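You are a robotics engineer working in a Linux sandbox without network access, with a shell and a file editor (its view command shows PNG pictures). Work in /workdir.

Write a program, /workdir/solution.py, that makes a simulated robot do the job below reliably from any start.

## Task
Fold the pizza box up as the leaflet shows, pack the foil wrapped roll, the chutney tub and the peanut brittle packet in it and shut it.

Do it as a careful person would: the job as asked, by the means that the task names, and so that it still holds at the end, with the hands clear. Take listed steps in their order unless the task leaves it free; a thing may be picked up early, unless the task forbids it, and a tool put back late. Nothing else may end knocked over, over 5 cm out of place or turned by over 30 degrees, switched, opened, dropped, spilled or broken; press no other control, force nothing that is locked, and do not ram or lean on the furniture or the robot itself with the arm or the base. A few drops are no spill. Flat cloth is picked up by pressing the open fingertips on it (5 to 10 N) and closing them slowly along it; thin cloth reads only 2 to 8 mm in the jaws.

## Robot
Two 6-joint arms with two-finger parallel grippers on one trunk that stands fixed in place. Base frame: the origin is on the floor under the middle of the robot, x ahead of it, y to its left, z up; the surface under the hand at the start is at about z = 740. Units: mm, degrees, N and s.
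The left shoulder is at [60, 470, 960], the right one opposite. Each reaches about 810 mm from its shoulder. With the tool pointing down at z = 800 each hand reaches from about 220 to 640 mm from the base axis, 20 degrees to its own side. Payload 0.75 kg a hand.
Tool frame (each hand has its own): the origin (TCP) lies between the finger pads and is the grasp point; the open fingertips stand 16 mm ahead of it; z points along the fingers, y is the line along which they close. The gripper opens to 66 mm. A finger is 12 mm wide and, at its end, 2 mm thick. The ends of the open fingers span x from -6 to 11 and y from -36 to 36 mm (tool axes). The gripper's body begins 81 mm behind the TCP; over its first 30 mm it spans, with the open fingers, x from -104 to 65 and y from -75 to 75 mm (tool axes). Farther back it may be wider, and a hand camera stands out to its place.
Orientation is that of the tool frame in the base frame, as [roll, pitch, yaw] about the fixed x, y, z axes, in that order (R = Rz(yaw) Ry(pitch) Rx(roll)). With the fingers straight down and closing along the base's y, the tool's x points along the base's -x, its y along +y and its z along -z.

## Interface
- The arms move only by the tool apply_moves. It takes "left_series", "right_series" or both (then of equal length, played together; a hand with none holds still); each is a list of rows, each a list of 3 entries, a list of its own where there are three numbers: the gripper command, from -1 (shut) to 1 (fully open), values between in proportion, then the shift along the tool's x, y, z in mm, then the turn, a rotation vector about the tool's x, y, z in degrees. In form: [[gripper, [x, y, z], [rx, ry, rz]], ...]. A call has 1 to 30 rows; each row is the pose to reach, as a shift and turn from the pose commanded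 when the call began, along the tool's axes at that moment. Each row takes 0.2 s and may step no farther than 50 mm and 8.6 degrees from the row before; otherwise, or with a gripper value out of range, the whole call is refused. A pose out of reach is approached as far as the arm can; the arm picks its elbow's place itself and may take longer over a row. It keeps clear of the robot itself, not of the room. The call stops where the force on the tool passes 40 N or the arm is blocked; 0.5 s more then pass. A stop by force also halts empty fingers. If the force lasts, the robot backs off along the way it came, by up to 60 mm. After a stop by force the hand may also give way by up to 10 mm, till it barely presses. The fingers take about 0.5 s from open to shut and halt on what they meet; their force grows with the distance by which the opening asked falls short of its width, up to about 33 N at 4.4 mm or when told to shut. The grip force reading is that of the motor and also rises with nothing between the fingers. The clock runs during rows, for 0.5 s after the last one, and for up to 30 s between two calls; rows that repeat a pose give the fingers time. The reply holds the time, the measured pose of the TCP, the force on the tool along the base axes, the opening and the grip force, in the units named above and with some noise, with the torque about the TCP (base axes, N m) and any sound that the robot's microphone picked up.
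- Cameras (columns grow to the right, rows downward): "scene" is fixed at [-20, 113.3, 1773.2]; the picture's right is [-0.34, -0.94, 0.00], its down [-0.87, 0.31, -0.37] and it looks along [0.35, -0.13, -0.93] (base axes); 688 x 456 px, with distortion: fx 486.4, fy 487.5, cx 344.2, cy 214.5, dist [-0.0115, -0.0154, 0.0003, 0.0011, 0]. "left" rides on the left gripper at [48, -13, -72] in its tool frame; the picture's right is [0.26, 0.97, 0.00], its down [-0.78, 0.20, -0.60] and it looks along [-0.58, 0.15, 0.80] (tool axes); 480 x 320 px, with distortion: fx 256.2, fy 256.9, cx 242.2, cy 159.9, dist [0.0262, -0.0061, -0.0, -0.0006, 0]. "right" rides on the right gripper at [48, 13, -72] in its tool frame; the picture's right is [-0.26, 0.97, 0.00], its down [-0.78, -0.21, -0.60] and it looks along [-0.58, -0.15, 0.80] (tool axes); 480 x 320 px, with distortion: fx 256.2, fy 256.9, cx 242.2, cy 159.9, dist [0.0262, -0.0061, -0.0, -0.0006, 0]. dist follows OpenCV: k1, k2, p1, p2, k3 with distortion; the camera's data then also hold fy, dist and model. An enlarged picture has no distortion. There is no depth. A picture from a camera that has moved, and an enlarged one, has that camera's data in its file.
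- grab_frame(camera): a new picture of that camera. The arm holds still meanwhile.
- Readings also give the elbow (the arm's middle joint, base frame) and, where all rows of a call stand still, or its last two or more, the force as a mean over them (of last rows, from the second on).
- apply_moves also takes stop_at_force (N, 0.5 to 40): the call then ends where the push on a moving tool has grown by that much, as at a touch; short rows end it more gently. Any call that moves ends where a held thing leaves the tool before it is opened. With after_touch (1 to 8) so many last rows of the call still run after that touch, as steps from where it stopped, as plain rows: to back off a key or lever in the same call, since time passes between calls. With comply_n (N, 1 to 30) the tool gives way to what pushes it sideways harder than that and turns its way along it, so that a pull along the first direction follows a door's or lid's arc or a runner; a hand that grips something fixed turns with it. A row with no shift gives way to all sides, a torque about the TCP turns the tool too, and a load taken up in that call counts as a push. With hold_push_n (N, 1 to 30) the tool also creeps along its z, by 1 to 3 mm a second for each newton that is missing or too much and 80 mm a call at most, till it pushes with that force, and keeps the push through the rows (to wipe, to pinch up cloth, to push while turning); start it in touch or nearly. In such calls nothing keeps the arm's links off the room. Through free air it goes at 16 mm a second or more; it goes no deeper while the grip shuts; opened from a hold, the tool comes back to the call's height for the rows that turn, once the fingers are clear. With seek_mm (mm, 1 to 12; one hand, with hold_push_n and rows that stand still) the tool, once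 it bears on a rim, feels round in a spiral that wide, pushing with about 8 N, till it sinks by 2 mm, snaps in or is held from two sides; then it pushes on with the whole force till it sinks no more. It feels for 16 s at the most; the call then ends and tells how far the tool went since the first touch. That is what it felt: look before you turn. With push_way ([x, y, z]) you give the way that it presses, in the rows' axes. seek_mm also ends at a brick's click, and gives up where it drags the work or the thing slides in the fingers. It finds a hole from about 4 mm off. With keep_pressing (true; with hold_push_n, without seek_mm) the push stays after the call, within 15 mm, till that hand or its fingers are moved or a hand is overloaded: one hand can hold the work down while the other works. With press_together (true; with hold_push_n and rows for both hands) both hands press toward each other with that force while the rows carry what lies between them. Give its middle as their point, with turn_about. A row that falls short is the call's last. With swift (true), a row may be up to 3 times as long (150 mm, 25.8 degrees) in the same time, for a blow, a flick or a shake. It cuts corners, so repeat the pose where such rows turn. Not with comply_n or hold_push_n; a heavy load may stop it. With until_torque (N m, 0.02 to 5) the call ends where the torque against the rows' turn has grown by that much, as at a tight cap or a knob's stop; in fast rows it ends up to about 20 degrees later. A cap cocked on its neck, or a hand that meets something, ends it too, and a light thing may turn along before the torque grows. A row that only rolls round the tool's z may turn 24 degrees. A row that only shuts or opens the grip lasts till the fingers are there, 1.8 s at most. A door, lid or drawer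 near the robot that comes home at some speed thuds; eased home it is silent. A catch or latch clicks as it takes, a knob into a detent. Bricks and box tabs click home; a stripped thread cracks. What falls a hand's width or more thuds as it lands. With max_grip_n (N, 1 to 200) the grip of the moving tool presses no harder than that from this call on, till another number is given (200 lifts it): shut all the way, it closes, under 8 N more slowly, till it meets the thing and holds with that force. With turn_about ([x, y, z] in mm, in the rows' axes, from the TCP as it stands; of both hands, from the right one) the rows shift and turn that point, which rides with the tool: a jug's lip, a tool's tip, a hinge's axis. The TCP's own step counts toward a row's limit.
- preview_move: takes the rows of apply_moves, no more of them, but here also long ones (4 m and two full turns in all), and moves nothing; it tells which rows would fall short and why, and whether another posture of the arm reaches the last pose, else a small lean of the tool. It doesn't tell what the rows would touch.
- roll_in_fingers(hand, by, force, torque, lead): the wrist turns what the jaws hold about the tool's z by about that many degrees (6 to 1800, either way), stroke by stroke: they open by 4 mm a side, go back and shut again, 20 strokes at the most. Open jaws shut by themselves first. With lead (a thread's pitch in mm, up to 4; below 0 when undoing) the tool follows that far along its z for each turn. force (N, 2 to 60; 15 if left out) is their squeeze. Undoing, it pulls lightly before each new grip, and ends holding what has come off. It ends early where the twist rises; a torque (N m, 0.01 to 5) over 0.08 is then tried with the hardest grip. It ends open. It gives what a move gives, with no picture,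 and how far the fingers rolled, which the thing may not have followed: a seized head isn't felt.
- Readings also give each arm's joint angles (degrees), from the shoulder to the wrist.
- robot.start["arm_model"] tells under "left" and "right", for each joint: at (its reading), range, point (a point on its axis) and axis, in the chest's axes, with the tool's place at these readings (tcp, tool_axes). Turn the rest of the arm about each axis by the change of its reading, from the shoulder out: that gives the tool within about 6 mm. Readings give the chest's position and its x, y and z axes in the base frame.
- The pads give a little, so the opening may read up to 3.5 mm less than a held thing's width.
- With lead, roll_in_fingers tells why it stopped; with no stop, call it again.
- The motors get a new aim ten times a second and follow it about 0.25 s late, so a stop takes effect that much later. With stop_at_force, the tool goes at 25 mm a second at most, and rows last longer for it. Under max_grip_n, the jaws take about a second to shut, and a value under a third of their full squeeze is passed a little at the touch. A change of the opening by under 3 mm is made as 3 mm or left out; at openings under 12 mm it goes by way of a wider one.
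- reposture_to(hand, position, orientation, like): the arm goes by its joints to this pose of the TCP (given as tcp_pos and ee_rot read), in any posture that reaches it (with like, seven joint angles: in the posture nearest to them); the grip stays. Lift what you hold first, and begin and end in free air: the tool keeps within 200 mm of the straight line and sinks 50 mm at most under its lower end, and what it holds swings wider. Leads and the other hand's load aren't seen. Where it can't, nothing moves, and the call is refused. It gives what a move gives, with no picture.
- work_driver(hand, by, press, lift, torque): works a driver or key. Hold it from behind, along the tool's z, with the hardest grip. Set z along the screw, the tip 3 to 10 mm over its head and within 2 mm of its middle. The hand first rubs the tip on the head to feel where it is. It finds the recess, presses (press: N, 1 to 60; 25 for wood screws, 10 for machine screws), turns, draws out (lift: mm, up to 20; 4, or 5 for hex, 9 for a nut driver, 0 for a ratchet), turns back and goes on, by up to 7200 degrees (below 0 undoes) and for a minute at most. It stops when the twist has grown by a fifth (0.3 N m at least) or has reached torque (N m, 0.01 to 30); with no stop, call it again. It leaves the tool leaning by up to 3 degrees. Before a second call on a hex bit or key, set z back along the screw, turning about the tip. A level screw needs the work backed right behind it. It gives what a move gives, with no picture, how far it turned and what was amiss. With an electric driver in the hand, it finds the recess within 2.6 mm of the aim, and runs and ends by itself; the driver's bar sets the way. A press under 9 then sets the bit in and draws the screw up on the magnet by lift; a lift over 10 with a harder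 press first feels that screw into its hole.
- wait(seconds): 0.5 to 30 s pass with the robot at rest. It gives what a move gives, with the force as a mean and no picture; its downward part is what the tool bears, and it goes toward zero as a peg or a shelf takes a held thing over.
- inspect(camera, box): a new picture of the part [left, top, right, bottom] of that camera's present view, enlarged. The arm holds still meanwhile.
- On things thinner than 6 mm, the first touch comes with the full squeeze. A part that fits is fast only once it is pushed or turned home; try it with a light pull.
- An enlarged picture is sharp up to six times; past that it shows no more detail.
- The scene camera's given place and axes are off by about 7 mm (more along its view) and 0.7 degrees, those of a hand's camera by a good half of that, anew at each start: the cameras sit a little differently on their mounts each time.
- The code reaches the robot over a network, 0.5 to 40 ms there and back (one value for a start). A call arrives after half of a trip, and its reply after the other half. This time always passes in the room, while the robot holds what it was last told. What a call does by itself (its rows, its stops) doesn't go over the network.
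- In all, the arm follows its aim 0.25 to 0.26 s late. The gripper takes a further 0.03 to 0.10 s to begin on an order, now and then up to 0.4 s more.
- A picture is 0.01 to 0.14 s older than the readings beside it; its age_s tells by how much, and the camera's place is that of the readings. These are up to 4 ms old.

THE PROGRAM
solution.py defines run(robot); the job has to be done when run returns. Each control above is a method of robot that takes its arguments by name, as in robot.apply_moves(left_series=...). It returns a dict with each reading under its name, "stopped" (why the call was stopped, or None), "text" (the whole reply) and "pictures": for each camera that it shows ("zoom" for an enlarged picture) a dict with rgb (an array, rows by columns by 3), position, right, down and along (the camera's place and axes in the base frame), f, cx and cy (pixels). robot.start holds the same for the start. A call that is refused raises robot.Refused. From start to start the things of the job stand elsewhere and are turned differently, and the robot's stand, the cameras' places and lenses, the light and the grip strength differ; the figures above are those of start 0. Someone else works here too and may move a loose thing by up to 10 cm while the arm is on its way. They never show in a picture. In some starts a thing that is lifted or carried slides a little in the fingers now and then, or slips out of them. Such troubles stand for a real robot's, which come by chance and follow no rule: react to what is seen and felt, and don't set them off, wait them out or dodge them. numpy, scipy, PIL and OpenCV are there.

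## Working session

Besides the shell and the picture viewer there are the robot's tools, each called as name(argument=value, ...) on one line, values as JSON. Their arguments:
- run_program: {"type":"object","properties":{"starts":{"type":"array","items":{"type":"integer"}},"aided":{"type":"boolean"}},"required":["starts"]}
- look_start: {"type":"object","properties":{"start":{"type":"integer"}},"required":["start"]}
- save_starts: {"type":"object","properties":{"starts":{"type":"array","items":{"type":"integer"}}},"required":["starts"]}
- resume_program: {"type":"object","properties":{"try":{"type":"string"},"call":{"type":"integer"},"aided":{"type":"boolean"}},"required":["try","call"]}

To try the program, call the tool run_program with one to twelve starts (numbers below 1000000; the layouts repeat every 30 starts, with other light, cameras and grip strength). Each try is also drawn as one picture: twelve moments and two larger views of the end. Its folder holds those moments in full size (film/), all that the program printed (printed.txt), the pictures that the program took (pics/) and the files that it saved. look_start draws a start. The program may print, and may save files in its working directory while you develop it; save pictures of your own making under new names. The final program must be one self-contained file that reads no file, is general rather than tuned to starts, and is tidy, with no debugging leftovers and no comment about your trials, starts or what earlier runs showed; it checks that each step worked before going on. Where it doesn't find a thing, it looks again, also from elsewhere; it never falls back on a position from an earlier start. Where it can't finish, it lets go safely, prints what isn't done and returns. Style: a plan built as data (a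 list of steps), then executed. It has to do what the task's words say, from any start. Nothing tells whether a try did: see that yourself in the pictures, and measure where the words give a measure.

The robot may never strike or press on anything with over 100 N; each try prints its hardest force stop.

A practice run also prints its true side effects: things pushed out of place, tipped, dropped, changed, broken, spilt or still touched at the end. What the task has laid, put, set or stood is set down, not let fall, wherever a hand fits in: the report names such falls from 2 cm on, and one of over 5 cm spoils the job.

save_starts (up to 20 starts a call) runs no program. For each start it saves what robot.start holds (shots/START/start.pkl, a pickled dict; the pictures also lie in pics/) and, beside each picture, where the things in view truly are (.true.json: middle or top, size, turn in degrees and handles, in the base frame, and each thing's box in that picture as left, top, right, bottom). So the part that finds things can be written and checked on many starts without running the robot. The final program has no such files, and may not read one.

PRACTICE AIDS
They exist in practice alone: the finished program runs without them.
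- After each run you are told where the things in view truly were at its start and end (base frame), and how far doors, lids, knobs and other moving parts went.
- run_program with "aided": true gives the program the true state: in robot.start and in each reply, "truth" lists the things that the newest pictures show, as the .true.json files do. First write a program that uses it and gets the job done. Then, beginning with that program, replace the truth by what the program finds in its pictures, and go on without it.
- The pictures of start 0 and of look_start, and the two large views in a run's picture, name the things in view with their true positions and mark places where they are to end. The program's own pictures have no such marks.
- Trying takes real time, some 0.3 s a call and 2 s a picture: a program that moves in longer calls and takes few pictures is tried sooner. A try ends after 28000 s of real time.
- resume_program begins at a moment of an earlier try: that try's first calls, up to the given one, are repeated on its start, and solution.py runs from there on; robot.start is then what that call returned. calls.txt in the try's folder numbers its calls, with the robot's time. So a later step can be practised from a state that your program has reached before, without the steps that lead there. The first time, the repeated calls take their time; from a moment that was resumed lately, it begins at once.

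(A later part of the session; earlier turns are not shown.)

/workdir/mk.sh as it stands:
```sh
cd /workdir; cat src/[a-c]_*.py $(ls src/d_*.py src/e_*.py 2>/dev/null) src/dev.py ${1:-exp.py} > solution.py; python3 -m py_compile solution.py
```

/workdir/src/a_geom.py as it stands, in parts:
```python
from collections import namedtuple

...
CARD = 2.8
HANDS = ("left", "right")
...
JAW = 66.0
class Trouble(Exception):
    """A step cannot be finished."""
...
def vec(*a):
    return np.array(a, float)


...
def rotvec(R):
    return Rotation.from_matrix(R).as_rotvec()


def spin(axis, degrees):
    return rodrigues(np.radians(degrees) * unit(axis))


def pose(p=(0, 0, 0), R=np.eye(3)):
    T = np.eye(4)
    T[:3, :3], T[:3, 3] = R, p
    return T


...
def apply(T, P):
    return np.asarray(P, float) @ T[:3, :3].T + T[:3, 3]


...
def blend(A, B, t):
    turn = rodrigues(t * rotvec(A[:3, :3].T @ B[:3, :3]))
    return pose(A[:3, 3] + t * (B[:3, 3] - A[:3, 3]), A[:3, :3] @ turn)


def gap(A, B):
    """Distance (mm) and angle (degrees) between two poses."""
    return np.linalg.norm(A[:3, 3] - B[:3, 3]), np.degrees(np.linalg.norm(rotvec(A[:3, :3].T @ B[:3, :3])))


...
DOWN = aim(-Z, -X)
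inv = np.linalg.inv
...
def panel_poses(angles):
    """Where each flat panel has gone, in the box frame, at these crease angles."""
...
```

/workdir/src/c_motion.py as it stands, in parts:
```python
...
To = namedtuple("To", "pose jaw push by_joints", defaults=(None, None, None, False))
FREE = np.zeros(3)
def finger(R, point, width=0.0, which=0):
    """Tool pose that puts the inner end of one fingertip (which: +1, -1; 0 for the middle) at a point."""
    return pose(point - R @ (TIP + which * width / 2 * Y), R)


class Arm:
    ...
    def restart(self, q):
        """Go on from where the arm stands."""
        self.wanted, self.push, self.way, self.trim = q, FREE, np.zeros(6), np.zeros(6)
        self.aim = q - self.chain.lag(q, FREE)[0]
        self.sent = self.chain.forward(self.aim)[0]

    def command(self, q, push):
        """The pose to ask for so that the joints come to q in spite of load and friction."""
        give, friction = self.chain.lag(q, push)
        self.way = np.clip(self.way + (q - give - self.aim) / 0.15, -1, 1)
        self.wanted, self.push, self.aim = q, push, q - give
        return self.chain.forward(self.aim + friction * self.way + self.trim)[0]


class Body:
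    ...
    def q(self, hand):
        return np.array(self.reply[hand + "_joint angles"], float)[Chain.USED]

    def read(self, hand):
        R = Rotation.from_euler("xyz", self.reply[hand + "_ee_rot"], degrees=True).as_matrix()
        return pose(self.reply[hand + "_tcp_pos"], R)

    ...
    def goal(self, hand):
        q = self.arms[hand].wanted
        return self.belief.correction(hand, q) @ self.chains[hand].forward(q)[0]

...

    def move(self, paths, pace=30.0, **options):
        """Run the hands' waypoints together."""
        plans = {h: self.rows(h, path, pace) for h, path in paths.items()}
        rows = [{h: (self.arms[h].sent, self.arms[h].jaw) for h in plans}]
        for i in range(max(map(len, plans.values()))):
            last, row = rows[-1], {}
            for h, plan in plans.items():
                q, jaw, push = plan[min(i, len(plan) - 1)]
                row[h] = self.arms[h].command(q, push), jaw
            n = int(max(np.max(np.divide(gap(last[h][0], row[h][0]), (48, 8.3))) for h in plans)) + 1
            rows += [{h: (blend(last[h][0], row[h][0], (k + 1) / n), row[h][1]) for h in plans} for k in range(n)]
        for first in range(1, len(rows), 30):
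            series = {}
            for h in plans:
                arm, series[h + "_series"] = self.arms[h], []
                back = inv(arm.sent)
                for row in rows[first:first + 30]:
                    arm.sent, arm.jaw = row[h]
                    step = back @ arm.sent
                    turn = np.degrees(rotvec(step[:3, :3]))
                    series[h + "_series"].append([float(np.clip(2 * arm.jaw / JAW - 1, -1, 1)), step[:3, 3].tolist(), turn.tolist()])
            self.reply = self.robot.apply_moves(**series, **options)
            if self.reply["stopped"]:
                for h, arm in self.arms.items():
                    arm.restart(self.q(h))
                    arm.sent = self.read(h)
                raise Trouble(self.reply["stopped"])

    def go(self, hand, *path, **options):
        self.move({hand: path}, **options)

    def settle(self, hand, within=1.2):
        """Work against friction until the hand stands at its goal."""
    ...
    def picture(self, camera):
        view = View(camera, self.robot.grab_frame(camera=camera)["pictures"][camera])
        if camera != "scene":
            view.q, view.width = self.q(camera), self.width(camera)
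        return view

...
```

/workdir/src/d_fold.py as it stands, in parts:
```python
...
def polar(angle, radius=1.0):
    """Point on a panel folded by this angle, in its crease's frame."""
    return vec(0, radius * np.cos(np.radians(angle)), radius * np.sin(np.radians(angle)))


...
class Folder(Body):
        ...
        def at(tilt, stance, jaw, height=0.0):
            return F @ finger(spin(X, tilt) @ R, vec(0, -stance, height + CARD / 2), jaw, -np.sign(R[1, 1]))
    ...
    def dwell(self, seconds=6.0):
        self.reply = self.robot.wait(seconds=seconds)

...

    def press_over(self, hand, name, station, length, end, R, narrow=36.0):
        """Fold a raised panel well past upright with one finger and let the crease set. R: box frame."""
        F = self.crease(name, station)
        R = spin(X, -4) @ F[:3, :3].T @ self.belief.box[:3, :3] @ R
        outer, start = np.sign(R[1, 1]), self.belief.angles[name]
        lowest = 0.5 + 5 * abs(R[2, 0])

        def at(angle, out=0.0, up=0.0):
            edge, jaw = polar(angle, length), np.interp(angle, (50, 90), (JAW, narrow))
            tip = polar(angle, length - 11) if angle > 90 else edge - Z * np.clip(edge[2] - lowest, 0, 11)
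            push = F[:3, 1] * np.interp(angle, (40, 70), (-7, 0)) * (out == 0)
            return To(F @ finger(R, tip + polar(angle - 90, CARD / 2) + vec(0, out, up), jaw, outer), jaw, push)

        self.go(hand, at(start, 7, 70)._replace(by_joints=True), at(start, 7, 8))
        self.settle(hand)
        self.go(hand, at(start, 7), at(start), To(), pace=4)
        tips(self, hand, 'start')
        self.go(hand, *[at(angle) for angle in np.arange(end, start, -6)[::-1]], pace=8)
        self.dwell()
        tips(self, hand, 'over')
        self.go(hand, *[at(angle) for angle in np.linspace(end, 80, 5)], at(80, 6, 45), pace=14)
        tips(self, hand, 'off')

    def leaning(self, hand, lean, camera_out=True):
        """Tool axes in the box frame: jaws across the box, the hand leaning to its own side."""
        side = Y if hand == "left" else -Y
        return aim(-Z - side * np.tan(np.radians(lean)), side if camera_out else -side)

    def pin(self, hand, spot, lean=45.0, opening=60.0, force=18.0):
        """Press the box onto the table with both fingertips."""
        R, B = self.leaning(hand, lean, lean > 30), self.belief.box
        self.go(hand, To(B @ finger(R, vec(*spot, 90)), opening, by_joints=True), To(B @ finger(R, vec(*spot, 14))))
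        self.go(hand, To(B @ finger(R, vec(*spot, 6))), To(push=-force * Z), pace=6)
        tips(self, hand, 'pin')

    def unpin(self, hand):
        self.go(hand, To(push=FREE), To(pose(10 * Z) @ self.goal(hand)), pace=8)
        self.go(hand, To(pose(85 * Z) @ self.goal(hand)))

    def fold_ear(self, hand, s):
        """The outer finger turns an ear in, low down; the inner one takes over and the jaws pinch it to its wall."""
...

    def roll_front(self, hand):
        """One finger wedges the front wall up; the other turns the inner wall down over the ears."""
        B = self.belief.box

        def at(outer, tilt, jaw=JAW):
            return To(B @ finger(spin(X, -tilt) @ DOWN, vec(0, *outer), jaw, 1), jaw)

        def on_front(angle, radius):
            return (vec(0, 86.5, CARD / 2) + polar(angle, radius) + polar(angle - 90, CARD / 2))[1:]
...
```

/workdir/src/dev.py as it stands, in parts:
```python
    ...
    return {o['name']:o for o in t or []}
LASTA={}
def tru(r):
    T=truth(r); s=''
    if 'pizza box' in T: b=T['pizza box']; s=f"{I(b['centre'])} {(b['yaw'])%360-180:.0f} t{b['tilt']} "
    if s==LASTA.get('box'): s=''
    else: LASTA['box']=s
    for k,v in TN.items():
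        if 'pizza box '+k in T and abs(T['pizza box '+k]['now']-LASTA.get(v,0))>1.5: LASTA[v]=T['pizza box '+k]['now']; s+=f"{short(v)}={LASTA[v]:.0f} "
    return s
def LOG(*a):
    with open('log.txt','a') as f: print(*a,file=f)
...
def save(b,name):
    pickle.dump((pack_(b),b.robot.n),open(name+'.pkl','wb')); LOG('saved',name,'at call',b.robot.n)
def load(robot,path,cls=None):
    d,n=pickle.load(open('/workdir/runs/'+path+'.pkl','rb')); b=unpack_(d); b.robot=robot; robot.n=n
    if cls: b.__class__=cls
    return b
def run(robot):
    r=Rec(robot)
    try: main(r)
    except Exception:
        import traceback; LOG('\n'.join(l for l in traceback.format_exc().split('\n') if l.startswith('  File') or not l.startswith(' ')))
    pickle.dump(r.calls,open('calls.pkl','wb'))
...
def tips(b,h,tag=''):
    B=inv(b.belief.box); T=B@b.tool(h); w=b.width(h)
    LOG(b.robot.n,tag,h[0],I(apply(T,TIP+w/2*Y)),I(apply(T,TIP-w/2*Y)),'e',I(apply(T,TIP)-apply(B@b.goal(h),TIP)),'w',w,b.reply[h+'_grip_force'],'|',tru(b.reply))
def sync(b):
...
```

```bash
cd /workdir && cut -c1-130 $(ls -d runs/* | tail -1)/log.txt
```

```text
101 pin l 45,44,5 -16,44,5 e -1,-1,-1 w 60.5 0.0 | 361,-102,741 2 t0 ns=17 fs=15 inner=20 
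105 start r -128,-16,5 -62,-15,10 e 2,0,1 w 65.9 1.6 | 
107 over r -53,-12,28 -17,-11,30 e -4,4,4 w 35.7 2.6 | 365,-100,741 3 t0 ns=137 nfe=-6 nbe=-6 
108 off r -96,-17,86 -53,-17,89 e 2,-2,1 w 43.3 0.0 | ns=80 nfe=-1 nbe=-1 
112 pin l 16,44,6 -45,44,6 e 0,-1,0 w 60.5 0.1 | 364,-100,741 3 t0 
115 start r 67,-13,8 131,-13,3 e 1,2,0 w 64.3 0.6 | 364,-99,741 3 t0 
117 over r 25,-16,31 60,-16,29 e 11,-1,5 w 35.3 0.3 | 359,-102,741 0 t0 fs=126 
118 off r 54,-13,86 98,-13,83 e 0,2,-2 w 43.5 0.1 | fs=72 
saved sides at call 118
121 swap r 51,-94,11 106,-94,11 e -1,1,-2 w 55.0 0.1 | fs=58 fbe=83 
123 pinch r 62,-53,13 90,-53,13 e 2,0,0 w 28.1 0.6 | fs=79 fbe=150 
127 swap r -104,-95,12 -49,-94,12 e 1,1,-2 w 54.8 0.1 | ns=71 fs=68 nbe=82 fbe=87 
129 pinch r -86,-53,12 -59,-53,12 e 0,0,-2 w 26.9 0.3 | ns=82 nbe=148 
136 pin r 26,-27,3 -35,-28,3 e -5,1,-3 w 60.7 0.0 | ns=79 nbe=86 
  -> 
140 swap l 107,94,13 52,94,12 e -1,-1,0 w 54.6 0.3 | fs=64 ffe=81 
142 pinch l 93,56,13 66,56,13 e 4,3,0 w 27.7 1.1 | fs=76 ffe=150 
146 swap l -49,96,11 -105,96,11 e 1,1,-2 w 55.2 0.0 | ns=74 fs=71 nfe=78 ffe=87 
148 pinch l -59,54,13 -86,54,13 e 1,1,-1 w 27.1 1.2 | ns=83 nfe=145 
  -> 360,-102,741 0 t0 ns=79 nfe=84 
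saved ears at call 150
154 start l 1,186,7 1,127,34 e 1,-3,2 w 64.5 1.0 | 
STOP 155 stopped in row 27 (left hand): the force on the tool passed its limit at 40 N (the readings are from after the stop); the
Traceback (most recent call last):
  File "solution.py", line 883, in run
  File "solution.py", line 923, in main
  File "solution.py", line 747, in press_over
  File "solution.py", line 632, in go
  File "solution.py", line 629, in move
<run_path>.Trouble: stopped in row 27 (left hand): the force on the tool passed its limit at 40 N (the readings are from after the
```

```bash
cd /workdir && ls runs | tail -3 && tail -5 runs/036_start28/calls.txt | cut -c1-200 && python3 - <<'E'
import pickle,numpy as np
c=pickle.load(open('runs/036_start28/calls.pkl','rb'))
r=c[-1][2]
print({k:v for k,v in r.items() if k.startswith('left')})
E
```

```text
034_start28
035_start28
036_start28
151 339.3 s apply_moves
152 340.0 s apply_moves
153 340.8 s apply_moves
154 342.5 s apply_moves
155 348.6 s apply_moves
{'left_tcp_pos': [381.1, 12.5, 783.2], 'left_ee_rot': [-154.5, 1.2, -179.0], 'left_contact_force': [2.8, -3.1, 4.1], 'left_wrist_torque': [0.23, -0.1, -0.03], 'left_grip_width': 26.0, 'left_grip_force': 5.9, 'left_joint angles': [49.6, 42.4, 0.0, 84.1, 26.4, 35.6, 31.0], 'left_elbow': [219.1, 281.8, 1141.9], "left joints allow a turn about the tool's z of": [200.0, -140.0]}
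```

View /workdir/runs/036_start28/film.png

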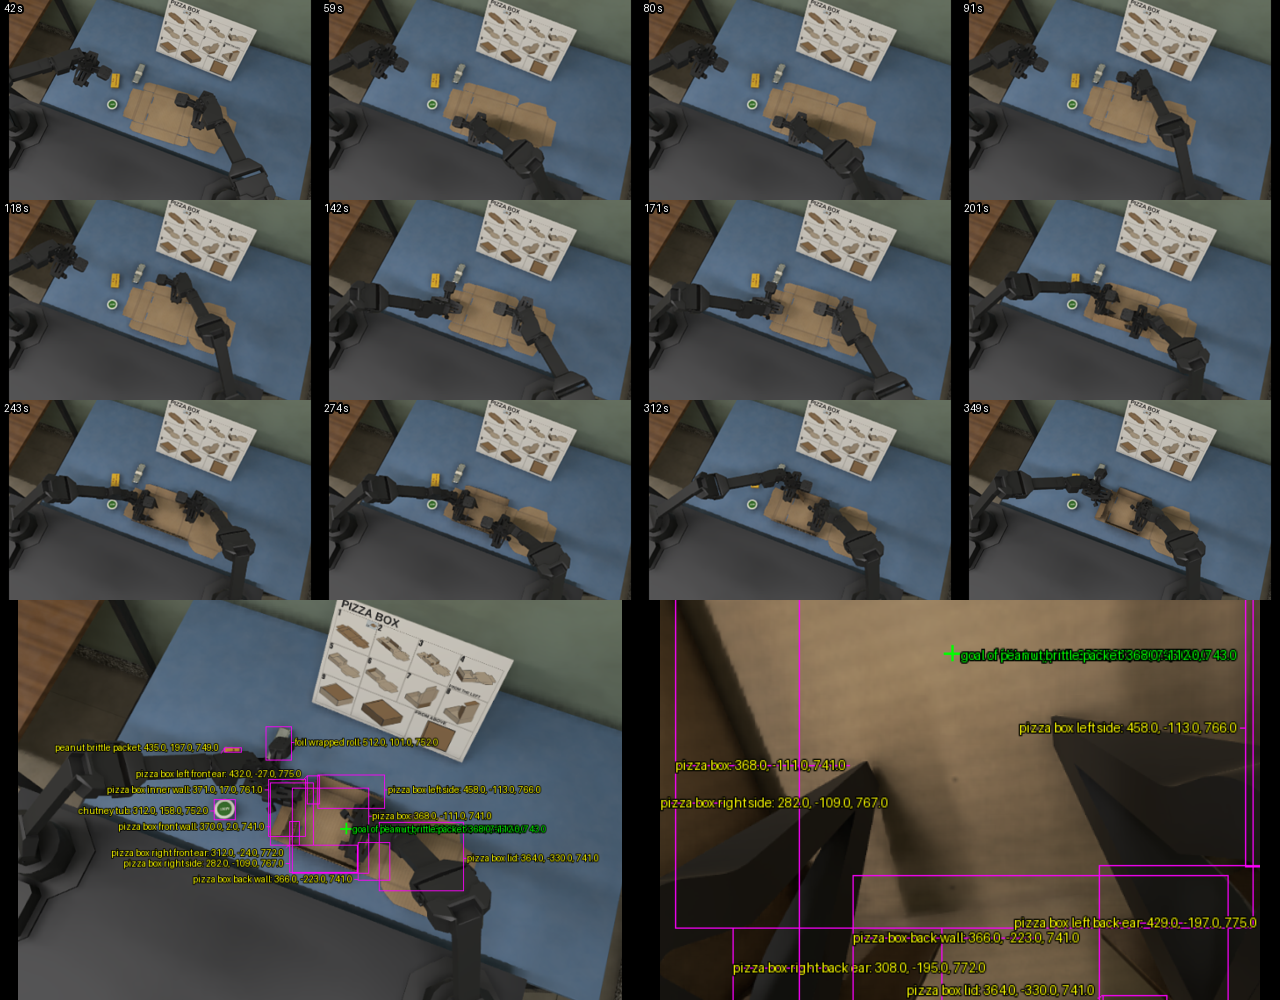

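```bash
cd /workdir
python3 - <<'E'
s=open('src/d_fold.py').read()
s=s.replace("""        self.go(hand, *[at(angle) for angle in np.arange(end, start, -6)[::-1]], pace=8)
""","""        arc = np.arange(end, start, -6)[::-1]
        for part in np.array_split(arc, DEV.get('parts', 1)):
            self.go(hand, *[at(angle) for angle in part], pace=8)
            if DEV.get('parts'): tips(self, hand, int(part[-1])); LOG('   F', self.reply[hand + '_contact_force'])
""")
open('src/d_fold.py','w').write(s)
s=open('src/dev.py').read()
s=s.replace("LASTA={}\n","LASTA={}; DEV={}\n")
open('src/dev.py','w').write(s)
E
cat > exp.py <<'E'
def main(robot):
    b=load(robot,'036_start28/ears',Folder); bel=b.belief; h='right'
    def look(): b.picture('scene'); sync(b); LOG('  ->',tru(b.reply))
    DEV['parts']=13
    b.press_over('left','inner',0,47.7,182,spin(X,-20)@DOWN,24); look()
    save(b,'creased')
E
sh mk.sh
```

```text
(no output)
```

resume_program(try="036_start28", call=150, aided=true)

```text
start 28: the program ran to its end; ended at 365 s after 20 calls; force stops 0; side effects: snack box is still touched; picture: runs/037_start28/film.png
truly, at the start (base frame, mm): pizza box middle [367.0, -97.0, 741.0], turned -177.0 degrees; foil wrapped roll middle [512.0, 101.0, 752.0], turned -179.0 degrees; pizza box inside top [367.0, -99.0, 743.0], turned -177.0 degrees; chutney tub middle [312.0, 158.0, 752.0], turned 116.0 degrees; peanut brittle packet middle [435.0, 197.0, 749.0], turned -162.0 degrees; pizza box right side middle [260.0, -103.0, 741.0], turned to -0.0 degrees (shut 90.0, open 0.0); pizza box back wall middle [374.0, -209.0, 741.0], turned to -0.0 degrees (shut 90.0, open 0.0); pizza box right back ear middle [267.0, -215.0, 741.0],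 turned to 0.0 degrees (shut 90.0, open 0.0); pizza box front wall middle [361.0, 15.0, 741.0], turned to -0.0 degrees (shut 90.0, open 0.0); pizza box left side middle [474.0, -91.0, 741.0], turned to -0.0 degrees (shut 90.0, open 0.0); pizza box right front ear middle [254.0, 9.0, 741.0], turned to -0.0 degrees (shut 90.0, open 0.0); pizza box wall top middle [359.0, 44.0, 741.0], turned to -0.0 degrees (shut 90.0, open 0.0); pizza box left back ear middle [480.0, -202.0, 741.0], turned to 0.0 degrees (shut 90.0, open 0.0); pizza box inner wall middle [357.0, 73.0, 741.0], turned to -0.0 degrees (shut 90.0, open 0.0); pizza box lid middle [380.0, -316.0, 741.0], turned to 0.0 degrees (shut 90.0, open 0.0); pizza box left front ear middle [467.0, 22.0, 741.0], turned to -0.0 degrees (shut 90.0, open 0.0)
truly, at the end (base frame, mm): pizza box middle [360.0, -102.0, 741.0], turned 180.0 degrees; foil wrapped roll middle [512.0, 101.0, 752.0], turned -179.0 degrees; pizza box inside top [360.0, -104.0, 743.0], turned 180.0 degrees; chutney tub middle [312.0, 158.0, 752.0], turned 116.0 degrees; peanut brittle packet middle [435.0, 197.0, 749.0], turned -162.0 degrees; pizza box right back ear middle [301.0, -187.0, 772.0], turned to 86.1 degrees (shut 90.0, open 0.0); pizza box inner wall middle [361.0, 37.0, 767.0], turned to 91.4 degrees (shut 90.0, open 0.0); pizza box back wall middle [360.0, -214.0, 741.0], turned to 0.1 degrees (shut 90.0, open 0.0); pizza box left back ear middle [423.0, -187.0, 775.0], turned to 87.0 degrees (shut 90.0, open 0.0); pizza box right side middle [274.0, -102.0, 767.0], turned to 78.8 degrees (shut 90.0, open 0.0); pizza box left side middle [450.0, -102.0, 766.0], turned to 70.9 degrees (shut 90.0, open 0.0); pizza box wall top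 middle [361.0, 39.0, 742.0], turned to 9.4 degrees (shut 90.0, open 0.0); pizza box front wall middle [360.0, 10.0, 742.0], turned to 0.1 degrees (shut 90.0, open 0.0); pizza box right front ear middle [303.0, -16.0, 772.0], turned to 84.3 degrees (shut 90.0, open 0.0); pizza box left front ear middle [423.0, -18.0, 775.0], turned to 87.3 degrees (shut 90.0, open 0.0); pizza box lid middle [359.0, -321.0, 742.0], turned to -0.1 degrees (shut 90.0, open 0.0)
truly, parts that move: pizza box right side turns from 90 (shut) to 0 (open) degrees: -0 at the start, -0 to 137.4 on the way, 78.8 at the end; pizza box back wall turns from 90 (shut) to 0 (open) degrees: -0 at the start, -0 to 0.1 on the way, 0.1 at the end; pizza box right back ear turns from 90 (shut) to 0 (open) degrees: 0 at the start, -5.7 to 147.9 on the way, 86.1 at the end; pizza box front wall turns from 90 (shut) to 0 (open) degrees: -0 at the start, -0.1 to 12.2 on the way, 0.1 at the end; pizza box left side turns from 90 (shut) to 0 (open) degrees: -0 at the start, -0 to 126.1 on the way, 70.9 at the end; pizza box right front ear turns from 90 (shut) to 0 (open) degrees: -0 at the start, -5.7 to 145.4 on the way, 84.3 at the end; pizza box wall top turns from 90 (shut) to 0 (open) degrees: -0 at the start, -0.4 to 21.4 on the way, 9.4 at the end; pizza box left back ear turns from 90 (shut) to 0 (open) degrees: 0 at the start, 0 to 149.6 on the way, 87 at the end
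```

```bash
cd /workdir && cut -c1-130 $(ls -d runs/* | tail -1)/log.txt
```

```text
154 start l 1,185,8 1,127,34 e 1,-3,2 w 64.3 0.7 | 360,-102,741 0 t0 ns=79 fs=71 inner=21 nfe=84 ffe=87 nbe=86 fbe=87 
155 38 l 2,180,21 2,121,48 e 2,-2,3 w 64.5 0.8 | front=3 top=4 inner=29 
   F [-0.7, 2.3, -7.4]
156 50 l 3,174,28 3,116,55 e 3,-1,2 w 64.3 1.0 | front=7 
   F [-0.1, 1.1, -7.7]
157 62 l 3,170,32 2,119,54 e 3,1,0 w 56.1 1.1 | top=7 inner=34 
   F [-1.0, 2.5, -7.3]
158 74 l 3,162,36 3,124,53 e 3,3,1 w 42.4 0.9 | front=10 top=9 inner=37 
   F [-7.2, 9.4, 0.7]
159 86 l 3,157,37 3,128,49 e 3,6,-1 w 31.9 1.0 | top=10 inner=42 
   F [-8.7, 10.6, 3.1]
160 98 l 6,150,36 6,127,46 e 6,9,-2 w 24.8 3.0 | front=12 top=13 inner=47 
   F [-9.8, 15.1, 4.1]
161 110 l 6,140,36 7,118,46 e 7,7,-1 w 24.6 1.6 | front=10 inner=70 
   F [-8.8, 13.8, 3.8]
162 122 l 6,133,33 7,110,43 e 7,6,0 w 24.6 1.5 | inner=91 
   F [-8.2, 13.6, 3.5]
163 134 l 6,127,28 7,105,37 e 6,7,-1 w 24.4 1.9 | front=7 inner=110 
   F [-8.0, 14.3, 5.1]
164 146 l 6,122,22 7,100,32 e 6,7,-1 w 24.6 2.3 | inner=128 
   F [-8.1, 15.5, 5.1]
165 158 l 7,117,18 7,95,27 e 7,6,1 w 24.4 1.7 | front=2 top=10 inner=141 
   F [-7.2, 12.6, 5.7]
166 170 l 7,114,11 7,92,21 e 7,5,2 w 24.1 0.4 | front=-0 inner=154 
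   F [-6.8, 11.3, 6.2]
167 182 l 7,111,7 7,89,17 e 7,3,5 w 24.4 1.2 | top=21 
   F [-7.5, 13.0, 9.3]
168 over l 7,109,6 8,87,16 e 8,2,5 w 24.1 0.9 | 
169 off l -2,162,81 -2,130,95 e -2,1,-1 w 35.1 0.2 | top=9 inner=91 
  -> 
saved creased at call 170
```

```bash
cd /workdir && cat > exp.py <<'E'
def main(robot):
    b=load(robot,'037_start28/creased',Folder); bel=b.belief; h='right'
    def look(): b.picture('scene'); sync(b); LOG('  ->',tru(b.reply))
    try: b.roll_front('left')
    except Trouble: pass
    b.picture('scene'); b.picture('left'); b.picture('right')
    save(b,'front')
E
sh mk.sh
```

```text
(no output)
```

resume_program(try="037_start28", call=170, aided=true)

```text
start 28: the program ran to its end; ended at 388 s after 14 calls; force stops 0; side effects: snack box is still touched; picture: runs/038_start28/film.png
truly, at the start (base frame, mm): pizza box middle [367.0, -97.0, 741.0], turned -177.0 degrees; foil wrapped roll middle [512.0, 101.0, 752.0], turned -179.0 degrees; pizza box inside top [367.0, -99.0, 743.0], turned -177.0 degrees; chutney tub middle [312.0, 158.0, 752.0], turned 116.0 degrees; peanut brittle packet middle [435.0, 197.0, 749.0], turned -162.0 degrees; pizza box right side middle [260.0, -103.0, 741.0], turned to -0.0 degrees (shut 90.0, open 0.0); pizza box back wall middle [374.0, -209.0, 741.0], turned to -0.0 degrees (shut 90.0, open 0.0); pizza box right back ear middle [267.0, -215.0, 741.0], turned to 0.0 degrees (shut 90.0, open 0.0); pizza box front wall middle [361.0, 15.0, 741.0], turned to -0.0 degrees (shut 90.0, open 0.0); pizza box left side middle [474.0, -91.0, 741.0], turned to -0.0 degrees (shut 90.0, open 0.0); pizza box right front ear middle [254.0, 9.0, 741.0], turned to -0.0 degrees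 (shut 90.0, open 0.0); pizza box wall top middle [359.0, 44.0, 741.0], turned to -0.0 degrees (shut 90.0, open 0.0); pizza box left back ear middle [480.0, -202.0, 741.0], turned to 0.0 degrees (shut 90.0, open 0.0); pizza box inner wall middle [357.0, 73.0, 741.0], turned to -0.0 degrees (shut 90.0, open 0.0); pizza box lid middle [380.0, -316.0, 741.0], turned to 0.0 degrees (shut 90.0, open 0.0); pizza box left front ear middle [467.0, 22.0, 741.0], turned to -0.0 degrees (shut 90.0, open 0.0)
truly, at the end (base frame, mm): pizza box middle [374.0, -122.0, 741.0], turned 176.0 degrees; foil wrapped roll middle [512.0, 101.0, 752.0], turned -179.0 degrees; pizza box inside top [374.0, -123.0, 743.0], turned 176.0 degrees; chutney tub middle [312.0, 158.0, 752.0], turned 116.0 degrees; peanut brittle packet middle [435.0, 197.0, 749.0], turned -162.0 degrees; pizza box inner wall middle [384.0, 9.0, 780.0], turned to 91.7 degrees (shut 90.0, open 0.0); pizza box right back ear middle [309.0, -202.0, 772.0], turned to 85.8 degrees (shut 90.0, open 0.0); pizza box right front ear middle [323.0, -31.0, 772.0], turned to 84.0 degrees (shut 90.0, open 0.0); pizza box right side middle [288.0, -115.0, 767.0], turned to 78.8 degrees (shut 90.0, open 0.0); pizza box back wall middle [365.0, -234.0, 742.0], turned to 0.1 degrees (shut 90.0, open 0.0); pizza box left back ear middle [430.0, -211.0, 775.0], turned to 86.7 degrees (shut 90.0, open 0.0); pizza box left side middle [464.0, -129.0, 766.0], turned to 70.9 degrees (shut 90.0, open 0.0); pizza box front wall middle [382.0, -11.0, 748.0], turned to 14.4 degrees (shut 90.0, open 0.0); pizza box left front ear middle [442.0, -42.0, 775.0], turned to 87.0 degrees (shut 90.0, open 0.0); pizza box lid middle [357.0, -340.0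, 742.0], turned to -0.1 degrees (shut 90.0, open 0.0); pizza box right lid wing middle [260.0, -336.0, 742.0], turned to 0.1 degrees (shut 90.0, open 0.0)
truly, parts that move: pizza box right side turns from 90 (shut) to 0 (open) degrees: -0 at the start, -0 to 78.8 on the way, 78.8 at the end; pizza box back wall turns from 90 (shut) to 0 (open) degrees: -0 at the start, -0 to 0.1 on the way, 0.1 at the end; pizza box right back ear turns from 90 (shut) to 0 (open) degrees: 0 at the start, 0 to 86.2 on the way, 85.8 at the end; pizza box front wall turns from 90 (shut) to 0 (open) degrees: -0 at the start, -0.1 to 34.4 on the way, 14.4 at the end; pizza box left side turns from 90 (shut) to 0 (open) degrees: -0 at the start, -0 to 70.9 on the way, 70.9 at the end; pizza box right front ear turns from 90 (shut) to 0 (open) degrees: -0 at the start, -0 to 84.4 on the way, 84 at the end; pizza box wall top turns from 90 (shut) to 0 (open) degrees: -0 at the start, -0.4 to 21.4 on the way, 9.5 at the end; pizza box left back ear turns from 90 (shut) to 0 (open) degrees: 0 at the start, 0 to 87.1 on the way, 86.7 at the end
```

```bash
cd /workdir && cut -c1-150 $(ls -d runs/* | tail -1)/log.txt
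```

```text
172 under l 6,141,0 8,94,46 e 7,13,-3 w 65.9 0.2 | 361,-103,741 0 t0 ns=79 fs=71 top=9 inner=91 nfe=84 ffe=87 nbe=86 fbe=87 
173 rise l 16,134,14 18,84,56 e 17,21,-13 w 65.9 0.3 | 367,-108,741 -2 t0 front=13 
174 up l 29,117,33 33,62,70 e 31,29,-2 w 65.9 0.2 | 375,-116,741 -4 t0 front=34 
175 (30, 80) l 30,118,30 32,69,48 e 31,25,-1 w 52.1 6.5 | 375,-117,741 -5 t0 front=31 
176 (40, 95) l 30,118,30 32,78,32 e 31,26,-1 w 40.9 6.7 | top=11 
177 (50, 108) l 30,117,31 32,82,26 e 31,22,3 w 35.9 7.1 | front=33 
178 (62, 112) l 30,120,28 31,90,23 e 31,23,4 w 29.8 7.2 | front=29 
179 shut l 35,117,19 35,113,18 e 35,31,-1 w 4.0 32.9 | 377,-125,741 -5 t0 front=18 top=10 inner=69 
180 shut l 35,116,19 35,113,19 e 35,31,-1 w 3.8 33.3 | 
saved pinched at call 180
181 off l 0,98,88 0,68,88 e 0,0,-2 w 29.8 0.1 | 374,-122,741 -4 t0 front=14 inner=92 
saved front at call 184
```

```bash
cd /workdir
sed -i "s#037_start28/creased#038_start28/front#; s#    try: b.roll_front#    look()\n    try: b.roll_front#" exp.py; sh mk.sh
```

```text
(no output)
```

resume_program(try="038_start28", call=184, aided=true)

```text
start 28: the program ran to its end; ended at 403 s after 11 calls; force stops 0; side effects: snack box is still touched; snack box front is still touched; snack box roll is still touched; snack box inner is still touched; picture: runs/039_start28/film.png
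truly, at the start (base frame, mm): pizza box middle [367.0, -97.0, 741.0], turned -177.0 degrees; foil wrapped roll middle [512.0, 101.0, 752.0], turned -179.0 degrees; pizza box inside top [367.0, -99.0, 743.0], turned -177.0 degrees; chutney tub middle [312.0, 158.0, 752.0], turned 116.0 degrees; peanut brittle packet middle [435.0, 197.0, 749.0], turned -162.0 degrees; pizza box right side middle [260.0, -103.0, 741.0], turned to -0.0 degrees (shut 90.0, open 0.0); pizza box back wall middle [374.0, -209.0, 741.0], turned to -0.0 degrees (shut 90.0, open 0.0); pizza box right back ear middle [267.0, -215.0, 741.0], turned to 0.0 degrees (shut 90.0, open 0.0); pizza box front wall middle [361.0, 15.0, 741.0], turned to -0.0 degrees (shut 90.0, open 0.0); pizza box left side middle [474.0, -91.0, 741.0], turned to -0.0 degrees (shut 90.0, open 0.0); pizza box right front ear middle [254.0, 9.0, 741.0], turned to -0.0 degrees (shut 90.0, open 0.0); pizza box wall top middle [359.0, 44.0, 741.0], turned to -0.0 degrees (shut 90.0, open 0.0); pizza box left back ear middle [480.0, -202.0, 741.0], turned to 0.0 degrees (shut 90.0, open 0.0); pizza box inner wall middle [357.0, 73.0, 741.0], turned to -0.0 degrees (shut 90.0, open 0.0); pizza box lid middle [380.0, -316.0, 741.0], turned to 0.0 degrees (shut 90.0, open 0.0); pizza box left front ear middle [467.0, 22.0, 741.0], turned to -0.0 degrees (shut 90.0, open 0.0)
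truly, at the end (base frame, mm): pizza box middle [372.0, -119.0, 741.0], turned 176.0 degrees; foil wrapped roll middle [512.0, 101.0, 752.0], turned -179.0 degrees; pizza box inside top [372.0, -120.0, 743.0], turned 176.0 degrees; chutney tub middle [312.0, 158.0, 752.0], turned 116.0 degrees; peanut brittle packet middle [435.0, 197.0, 749.0], turned -162.0 degrees; pizza box inner wall middle [376.0, -58.0, 798.0], turned to 98.2 degrees (shut 90.0, open 0.0); pizza box wall top middle [378.0, -33.0, 796.0], turned to -7.8 degrees (shut 90.0, open 0.0); pizza box right front ear middle [320.0, -36.0, 772.0], turned to 99.0 degrees (shut 90.0, open 0.0); pizza box right back ear middle [307.0, -199.0, 772.0], turned to 85.7 degrees (shut 90.0, open 0.0); pizza box right side middle [286.0, -112.0, 767.0], turned to 78.4 degrees (shut 90.0, open 0.0); pizza box back wall middle [364.0, -230.0, 741.0], turned to 0.1 degrees (shut 90.0, open 0.0); pizza box left back ear middle [425.0, -208.0, 773.0], turned to 86.7 degrees (shut 90.0, open 0.0); pizza box left side middle [459.0, -125.0, 767.0], turned to 77.3 degrees (shut 90.0, open 0.0); pizza box lid middle [356.0, -337.0, 742.0], turned to -0.1 degrees (shut 90.0, open 0.0); pizza box right lid wing middle [259.0, -333.0, 742.0], turned to 0.1 degrees (shut 90.0, open 0.0); pizza box left lid wing middle [452.0, -348.0, 742.0], turned to 0.0 degrees (shut 90.0, open 0.0)
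truly, parts that move: pizza box right side turns from 90 (shut) to 0 (open) degrees: -0 at the start, -0 to 78.8 on the way, 78.4 at the end; pizza box back wall turns from 90 (shut) to 0 (open) degrees: -0 at the start, -0 to 0.1 on the way, 0.1 at the end; pizza box right back ear turns from 90 (shut) to 0 (open) degrees: 0 at the start, 0 to 86.1 on the way, 85.7 at the end; pizza box front wall turns from 90 (shut) to 0 (open) degrees: -0 at the start, -0 to 92 on the way, 92 at the end; pizza box left side turns from 90 (shut) to 0 (open) degrees: -0 at the start, -0 to 77.3 on the way, 77.3 at the end; pizza box right front ear turns from 90 (shut) to 0 (open) degrees: -0 at the start, -0 to 99.2 on the way, 99 at the end; pizza box wall top turns from 90 (shut) to 0 (open) degrees: -0 at the start, -7.8 to 11.7 on the way, -7.8 at the end; pizza box left back ear turns from 90 (shut) to 0 (open) degrees: 0 at the start, 0 to 87 on the way, 86.7 at the end
```

```bash
cd /workdir && cut -c1-150 $(ls -d runs/* | tail -1)/log.txt
```

```text
  -> 374,-122,741 -4 t0 ns=79 fs=71 front=14 top=10 inner=92 nfe=84 ffe=87 nbe=86 fbe=87 
188 under l 9,136,0 9,90,46 e 9,8,-2 w 65.9 0.1 | 373,-120,741 -4 t0 
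189 rise l 2,120,17 2,71,61 e 2,7,-9 w 65.9 0.0 | front=34 
190 up l 6,97,30 6,43,67 e 6,9,-5 w 65.9 0.1 | front=76 inner=84 nfe=86 ffe=98 
191 (30, 80) l 6,90,38 6,41,58 e 6,-3,8 w 53.1 27.0 | fs=73 front=88 inner=93 nfe=89 ffe=113 
192 (40, 95) l 6,88,43 5,38,50 e 5,-9,14 w 50.0 29.0 | 372,-119,741 -4 t0 fs=77 front=92 inner=98 nfe=99 ffe=121 
saved front at call 195
```

```bash
cd /workdir
python3 - <<'E'
s=open('src/d_fold.py').read()
s=s.replace("def press_over(self, hand, name, station, length, end, R, narrow=36.0):","def press_over(self, hand, name, station, length, end, R, force):")
s=s.replace("(JAW, narrow))","(JAW, 36))")
s=s.replace("""            push = F[:3, 1] * np.interp(angle, (40, 70), (-7, 0)) * (out == 0)
""","""            push = np.interp(angle, (40, 70), (-7, 0)) * Y + polar(angle + 90, np.interp(angle, (40, end - 20, end), (0, 5, force)))
            push = F[:3, :3] @ push * (out == 0)
""")
s=s.replace("force=18.0","force=24.0")
a=s.index('    def roll_front')
s=s[:a]+'''    def across_front(self, outer, tilt, jaw=JAW, push=FREE):
        """Waypoint with the jaws across the front wall: the outer fingertip at this y and z, the hand leaning out."""
        B = self.belief.box
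        return To(B @ finger(spin(X, -tilt) @ DOWN, vec(0, *outer), jaw, 1), jaw, B[:3, :3] @ push)

    def curl_front(self, hand):
        """Lift the front wall by its inner wall, then curl that over, so that both stay bent."""
        def at(y, z):
            return self.across_front((y, z), 40)

        self.go(hand, at(202, 70)._replace(by_joints=True), at(202, 12))
        self.settle(hand)
        self.go(hand, at(202, 3), at(176, 3), at(164, 12), at(148, 38), at(128, 58), *[To()] * 8, pace=6)
        tips(self, hand, 'high')
        self.go(hand, at(114, 55), at(105, 42), at(103, 28), pace=4)
        self.dwell()
        tips(self, hand, 'curl')
        self.go(hand, at(108, 42), at(135, 50), at(160, 60), pace=8)
        tips(self, hand, 'off')

    def roll_front(self, hand):
        """One finger wedges the front wall up; the other turns the inner wall down over the ears."""
        at = self.across_front

        def on_front(angle, radius):
            return (vec(0, 86.5, CARD / 2) + polar(angle, radius) + polar(angle - 90, CARD / 2))[1:]

        def spanning(top, inner, height):
            """The outer fingertip holds the front wall upright, the inner one lies on the inner wall."""
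            outer = vec(0, 87.9, height)
            across = outer - apply(panel_poses(dict(front=90, top=top, inner=inner))["inner"], (0, 176, 0))
            return at(outer[1:], np.degrees(np.arctan2(-across[2], across[1])), np.linalg.norm(across), -4 * Y)

        self.go(hand, at((158, 60), 45)._replace(by_joints=True), at((158, 12), 45))
        self.settle(hand)
        self.go(hand, at((158, 3), 45), at((132, 3), 45), pace=5)
        tips(self, hand, 'under')
        self.go(hand, *[at(on_front(a, 40), 45, JAW, polar(a + 90, 5)) for a in (20, 45, 65, 90)], pace=6)
        tips(self, hand, 'up')
        self.go(hand, at(on_front(90, 40), 45, 46, -5 * Y), pace=5, max_grip_n=200)
        tips(self, hand, 'over')
        for top, inner, height in ((10, 85, 36), (20, 100, 32), (40, 105, 26), (60, 115, 21)):
            self.go(hand, spanning(top, inner, height), pace=5)
            tips(self, hand, (top, inner))
        self.go(hand, at((87.9, 20), 0, 9)._replace(jaw=0), To(), To())
        tips(self, hand, 'shut')
        self.dwell(3)
        tips(self, hand, 'shut')
        save(self, 'pinched')
        self.go(hand, To(jaw=30), To(), To(pose(70 * Z) @ self.goal(hand)))
        tips(self, hand, 'off')
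'''
open('src/d_fold.py','w').write(s)
E
cat > exp.py <<'E'
def main(robot):
    b=load(robot,'035_start28/lifted',Folder); bel=b.belief; h='right'
    def look(): b.picture('scene'); sync(b); LOG('  ->',tru(b.reply))
    b.pin('left',(15,45)); sync(b)
    b.press_over(h,'near side',-15,50.5,146,b.leaning(h,35),16); sync(b)
    b.unpin('left'); b.pin('left',(-15,45)); sync(b)
    b.press_over(h,'far side',-15,50.5,146,b.leaning(h,35),16); sync(b)
    save(b,'sides')
    for s in (1,-1): b.fold_ear(h,s); sync(b)
    b.unpin('left'); b.go('left',To(pose(100*Y)@b.goal('left'))); b.pin('right',(0,-28),20); look()
    for s in (1,-1): b.fold_ear('left',s); sync(b)
    look()
    save(b,'ears')
    b.curl_front('left'); sync(b)
    save(b,'creased')
    try: b.roll_front('left')
    except Trouble as e: LOG(e)
    b.picture('scene'); b.picture('left'); b.picture('right')
    save(b,'front')
E
sh mk.sh
```

```text
(no output)
```

resume_program(try="035_start28", call=98, aided=true)

```text
start 28: the program ran to its end; ended at 371 s after 67 calls; force stops 0; side effects: snack box is still touched; snack box front is still touched; snack box roll is still touched; snack box inner is still touched; picture: runs/040_start28/film.png
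truly, at the start (base frame, mm): pizza box middle [367.0, -97.0, 741.0], turned -177.0 degrees; foil wrapped roll middle [512.0, 101.0, 752.0], turned -179.0 degrees; pizza box inside top [367.0, -99.0, 743.0], turned -177.0 degrees; chutney tub middle [312.0, 158.0, 752.0], turned 116.0 degrees; peanut brittle packet middle [435.0, 197.0, 749.0], turned -162.0 degrees; pizza box right side middle [260.0, -103.0, 741.0], turned to -0.0 degrees (shut 90.0, open 0.0); pizza box back wall middle [374.0, -209.0, 741.0], turned to -0.0 degrees (shut 90.0, open 0.0); pizza box right back ear middle [267.0, -215.0, 741.0], turned to 0.0 degrees (shut 90.0, open 0.0); pizza box front wall middle [361.0, 15.0, 741.0], turned to -0.0 degrees (shut 90.0, open 0.0); pizza box left side middle [474.0, -91.0, 741.0], turned to -0.0 degrees (shut 90.0, open 0.0); pizza box right front ear middle [254.0, 9.0, 741.0], turned to -0.0 degrees (shut 90.0, open 0.0); pizza box wall top middle [359.0, 44.0, 741.0], turned to -0.0 degrees (shut 90.0, open 0.0); pizza box left back ear middle [480.0, -202.0, 741.0], turned to 0.0 degrees (shut 90.0, open 0.0); pizza box inner wall middle [357.0, 73.0, 741.0], turned to -0.0 degrees (shut 90.0, open 0.0); pizza box lid middle [380.0, -316.0, 741.0], turned to 0.0 degrees (shut 90.0, open 0.0); pizza box left front ear middle [467.0, 22.0, 741.0], turned to -0.0 degrees (shut 90.0, open 0.0)
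truly, at the end (base frame, mm): pizza box middle [361.0, -105.0, 741.0], turned -179.0 degrees; foil wrapped roll middle [512.0, 101.0, 752.0], turned -179.0 degrees; pizza box inside top [362.0, -107.0, 743.0], turned -179.0 degrees; chutney tub middle [312.0, 158.0, 752.0], turned 116.0 degrees; peanut brittle packet middle [435.0, 197.0, 749.0], turned -162.0 degrees; pizza box inner wall middle [360.0, -27.0, 823.0], turned to 18.2 degrees (shut 90.0, open 0.0); pizza box wall top middle [360.0, -19.0, 796.0], turned to -1.2 degrees (shut 90.0, open 0.0); pizza box front wall middle [360.0, -19.0, 767.0], turned to 90.5 degrees (shut 90.0, open 0.0); pizza box right back ear middle [305.0, -191.0, 772.0], turned to 86.4 degrees (shut 90.0, open 0.0); pizza box right front ear middle [303.0, -23.0, 772.0], turned to 90.2 degrees (shut 90.0, open 0.0); pizza box left back ear middle [422.0, -189.0, 772.0], turned to 86.8 degrees (shut 90.0, open 0.0); pizza box back wall middle [363.0, -218.0, 742.0], turned to 0.1 degrees (shut 90.0, open 0.0); pizza box right side middle [275.0, -107.0, 767.0], turned to 79.6 degrees (shut 90.0, open 0.0); pizza box left side middle [448.0, -104.0, 767.0], turned to 78.5 degrees (shut 90.0, open 0.0); pizza box lid middle [365.0, -325.0, 742.0], turned to -0.1 degrees (shut 90.0, open 0.0); pizza box right lid wing middle [269.0, -330.0, 742.0], turned to 0.1 degrees (shut 90.0, open 0.0)
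truly, parts that move: pizza box right side turns from 90 (shut) to 0 (open) degrees: -0 at the start, -0 to 143 on the way, 79.6 at the end; pizza box back wall turns from 90 (shut) to 0 (open) degrees: -0 at the start, -0 to 0.1 on the way, 0.1 at the end; pizza box right back ear turns from 90 (shut) to 0 (open) degrees: 0 at the start, -18.8 to 147.9 on the way, 86.4 at the end; pizza box front wall turns from 90 (shut) to 0 (open) degrees: -0 at the start, -0 to 90.5 on the way, 90.5 at the end; pizza box left side turns from 90 (shut) to 0 (open) degrees: -0 at the start, -0 to 142 on the way, 78.5 at the end; pizza box right front ear turns from 90 (shut) to 0 (open) degrees: -0 at the start, -18.9 to 144.5 on the way, 90.2 at the end; pizza box wall top turns from 90 (shut) to 0 (open) degrees: -0 at the start, -1.2 to 10.6 on the way, -1.2 at the end; pizza box left back ear turns from 90 (shut) to 0 (open) degrees: 0 at the start, -15.7 to 148.2 on the way, 86.8 at the end
```

```bash
cd /workdir && cut -c1-150 $(ls -d runs/* | tail -1)/log.txt
```

```text
101 pin l 44,44,5 -16,45,5 e -1,0,-1 w 60.7 0.3 | 361,-102,741 2 t0 ns=17 fs=15 inner=20 
104 start r -127,-16,4 -62,-16,9 e 3,-1,0 w 65.7 1.3 | 
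106 over r -52,-12,26 -16,-12,28 e -3,3,1 w 35.9 2.8 | 362,-102,741 2 t0 ns=143 nfe=-19 nbe=-19 
107 off r -98,-18,84 -55,-18,87 e 0,-3,-1 w 43.3 0.0 | ns=84 nfe=-6 nbe=-6 
111 pin l 14,43,6 -47,44,6 e -1,-2,0 w 60.7 0.0 | 363,-102,741 2 t0 
115 start r 64,-15,10 130,-14,6 e -1,1,2 w 65.9 0.0 | fs=18 
117 over r 15,-17,29 52,-16,27 e 2,-1,2 w 37.2 2.4 | 361,-104,741 1 t0 fs=142 ffe=-16 fbe=-16 
118 off r 52,-14,86 96,-14,83 e -2,1,-2 w 43.9 0.0 | fs=83 ffe=-2 fbe=-2 
saved sides at call 118
121 swap r 50,-94,12 105,-94,12 e 0,1,-2 w 55.2 0.0 | fs=72 fbe=83 
123 pinch r 58,-51,13 86,-51,13 e 0,3,-1 w 27.9 0.5 | fs=83 fbe=148 
127 swap r -102,-94,12 -47,-94,12 e 3,1,-2 w 54.8 0.0 | ns=73 nbe=83 fbe=87 
129 pinch r -84,-53,11 -58,-52,11 e 1,1,-3 w 26.9 0.8 | ns=84 nbe=148 
136 pin r 30,-26,3 -31,-26,3 e -1,2,-3 w 60.7 0.0 | nbe=86 
  -> 
140 swap l 105,95,13 50,95,13 e 0,0,-1 w 55.4 0.2 | fs=71 ffe=80 
142 pinch l 86,53,17 60,53,17 e 1,0,3 w 26.2 0.0 | fs=83 ffe=147 
146 swap l -49,96,13 -104,95,13 e 1,0,-1 w 54.6 0.4 | ns=78 nfe=78 ffe=86 
148 pinch l -58,53,13 -85,53,13 e 1,0,-1 w 27.1 0.2 | ns=88 nfe=144 
  -> ns=82 nfe=84 
saved ears at call 150
154 high l 1,129,59 2,80,101 e 2,2,1 w 64.3 1.5 | 361,-105,741 1 t0 front=40 top=11 inner=40 
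156 curl l 3,100,31 3,50,74 e 3,-2,3 w 65.9 0.0 | front=65 top=-0 inner=21 
157 off l -2,158,60 -2,107,103 e -2,-2,0 w 65.9 0.0 | front=37 
saved creased at call 157
160 under l -1,133,4 -1,86,50 e -1,1,1 w 65.9 0.1 | 
161 up l 2,87,44 2,41,91 e 2,0,3 w 65.9 0.1 | front=89 nfe=89 ffe=89 
STOP 162 stopped in row 3 (left hand): the held thing left the tool; the commanded pose is now the measured one
stopped in row 3 (left hand): the held thing left the tool; the commanded pose is now the measured one
saved front at call 165
```

```bash
cd /workdir
python3 - <<'E'
s=open('src/c_motion.py').read()
a=s.index('    def move(self'); b=s.index('    def go(self')
s=s[:a]+'''    def move(self, paths, pace=30.0, carrying=False, **options):
        """Run the hands' waypoints together. Unless a thing is being carried, card that slips from between the
        fingers is no reason to stop."""
        plans = {h: self.rows(h, path, pace) for h, path in paths.items()}
        still = {h: (arm.sent, arm.jaw) for h, arm in self.arms.items()}
        rows = []
        for i in range(max(map(len, plans.values()))):
            steps = {h: plan[min(i, len(plan) - 1)] for h, plan in plans.items()}
            rows.append({**still, **{h: (self.arms[h].command(q, push), jaw) for h, (q, jaw, push) in steps.items()}})
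        hands, slips = list(plans), 0
        while rows:
            rows = self.in_small_steps(rows)
            done = self.send(hands, rows[:30], options)
            stopped = self.reply["stopped"]
            if stopped:
                hands, slips = HANDS, slips + 1
                if carrying or slips > 8 or "left the tool" not in stopped:
                    for h, arm in self.arms.items():
                        arm.restart(self.q(h))
                        arm.sent = self.read(h)
                    raise Trouble(stopped.split(";")[0])
                for h, arm in self.arms.items():
                    arm.sent = self.read(h)
            rows = rows[done:]

    def in_small_steps(self, rows):
        last, steps = {h: arm.sent for h, arm in self.arms.items()}, []
        for row in rows:
            n = int(max(np.max(np.divide(gap(last[h], row[h][0]), (48, 8.3))) for h in HANDS)) + 1
            steps += [{h: (blend(last[h], row[h][0], (k + 1) / n), row[h][1]) for h in HANDS} for k in range(n)]
            last = {h: row[h][0] for h in HANDS}
        return steps

    def send(self, hands, rows, options):
        """One call of rows; gives how many of them were run."""
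        series = {}
        for h in hands:
            arm, series[h + "_series"] = self.arms[h], []
            back = inv(arm.sent)
            for row in rows:
                arm.sent, arm.jaw = row[h]
                step = back @ arm.sent
                grip = float(np.clip(2 * arm.jaw / JAW - 1, -1, 1))
                series[h + "_series"].append([grip, step[:3, 3].tolist(), np.degrees(rotvec(step[:3, :3])).tolist()])
        self.reply = self.robot.apply_moves(**series, **options)
        if not self.reply["stopped"]:
            return len(rows)
        row = re.search(r"row (\\d+)", self.reply["stopped"])
        return int(row[1]) - 1 if row else len(rows) - 1

'''+s[b:]
open('src/c_motion.py','w').write(s)
s=open('src/a_geom.py').read()
s=s.replace("from collections import namedtuple","import re\nfrom collections import namedtuple")
open('src/a_geom.py','w').write(s)
s=open('src/d_fold.py').read()
a=s.index('    def curl_front'); b=s.index('    def roll_front')
s=s[:a]+'''    def curl_front(self, hand):
        """Lift the front wall by its inner wall, then curl that over, so that both stay bent."""
        def at(y, z):
            return self.across_front((y, z), 30)

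        def bent(front, inner):
            return at(*apply(panel_poses(dict(front=front, top=10, inner=inner))["inner"], (0, 184, 0))[1:])

        self.go(hand, at(202, 70)._replace(by_joints=True), at(202, 14))
        self.settle(hand)
        self.go(hand, at(202, 5), at(181, 5), at(178, 20), pace=6)
        tips(self, hand, 'under')
        for a in ((15, 30), (28, 42), (38, 55), (36, 80), (28, 105), (18, 125), (10, 140)):
            self.go(hand, bent(*a), pace=5)
            tips(self, hand, a)
        self.dwell()
        tips(self, hand, 'curl')
        self.go(hand, bent(15, 115), bent(15, 70), at(165, 70), pace=8)
        tips(self, hand, 'off')

'''+s[b:]
open('src/d_fold.py','w').write(s)
E
cat > exp.py <<'E'
def main(robot):
    b=load(robot,'040_start28/ears',Folder); bel=b.belief; h='right'
    b.curl_front('left'); sync(b)
    save(b,'creased')
    try: b.roll_front('left')
    except Trouble as e: LOG(e)
    b.picture('scene'); b.picture('left'); b.picture('right')
    save(b,'front')
E
sh mk.sh
```

```text
(no output)
```

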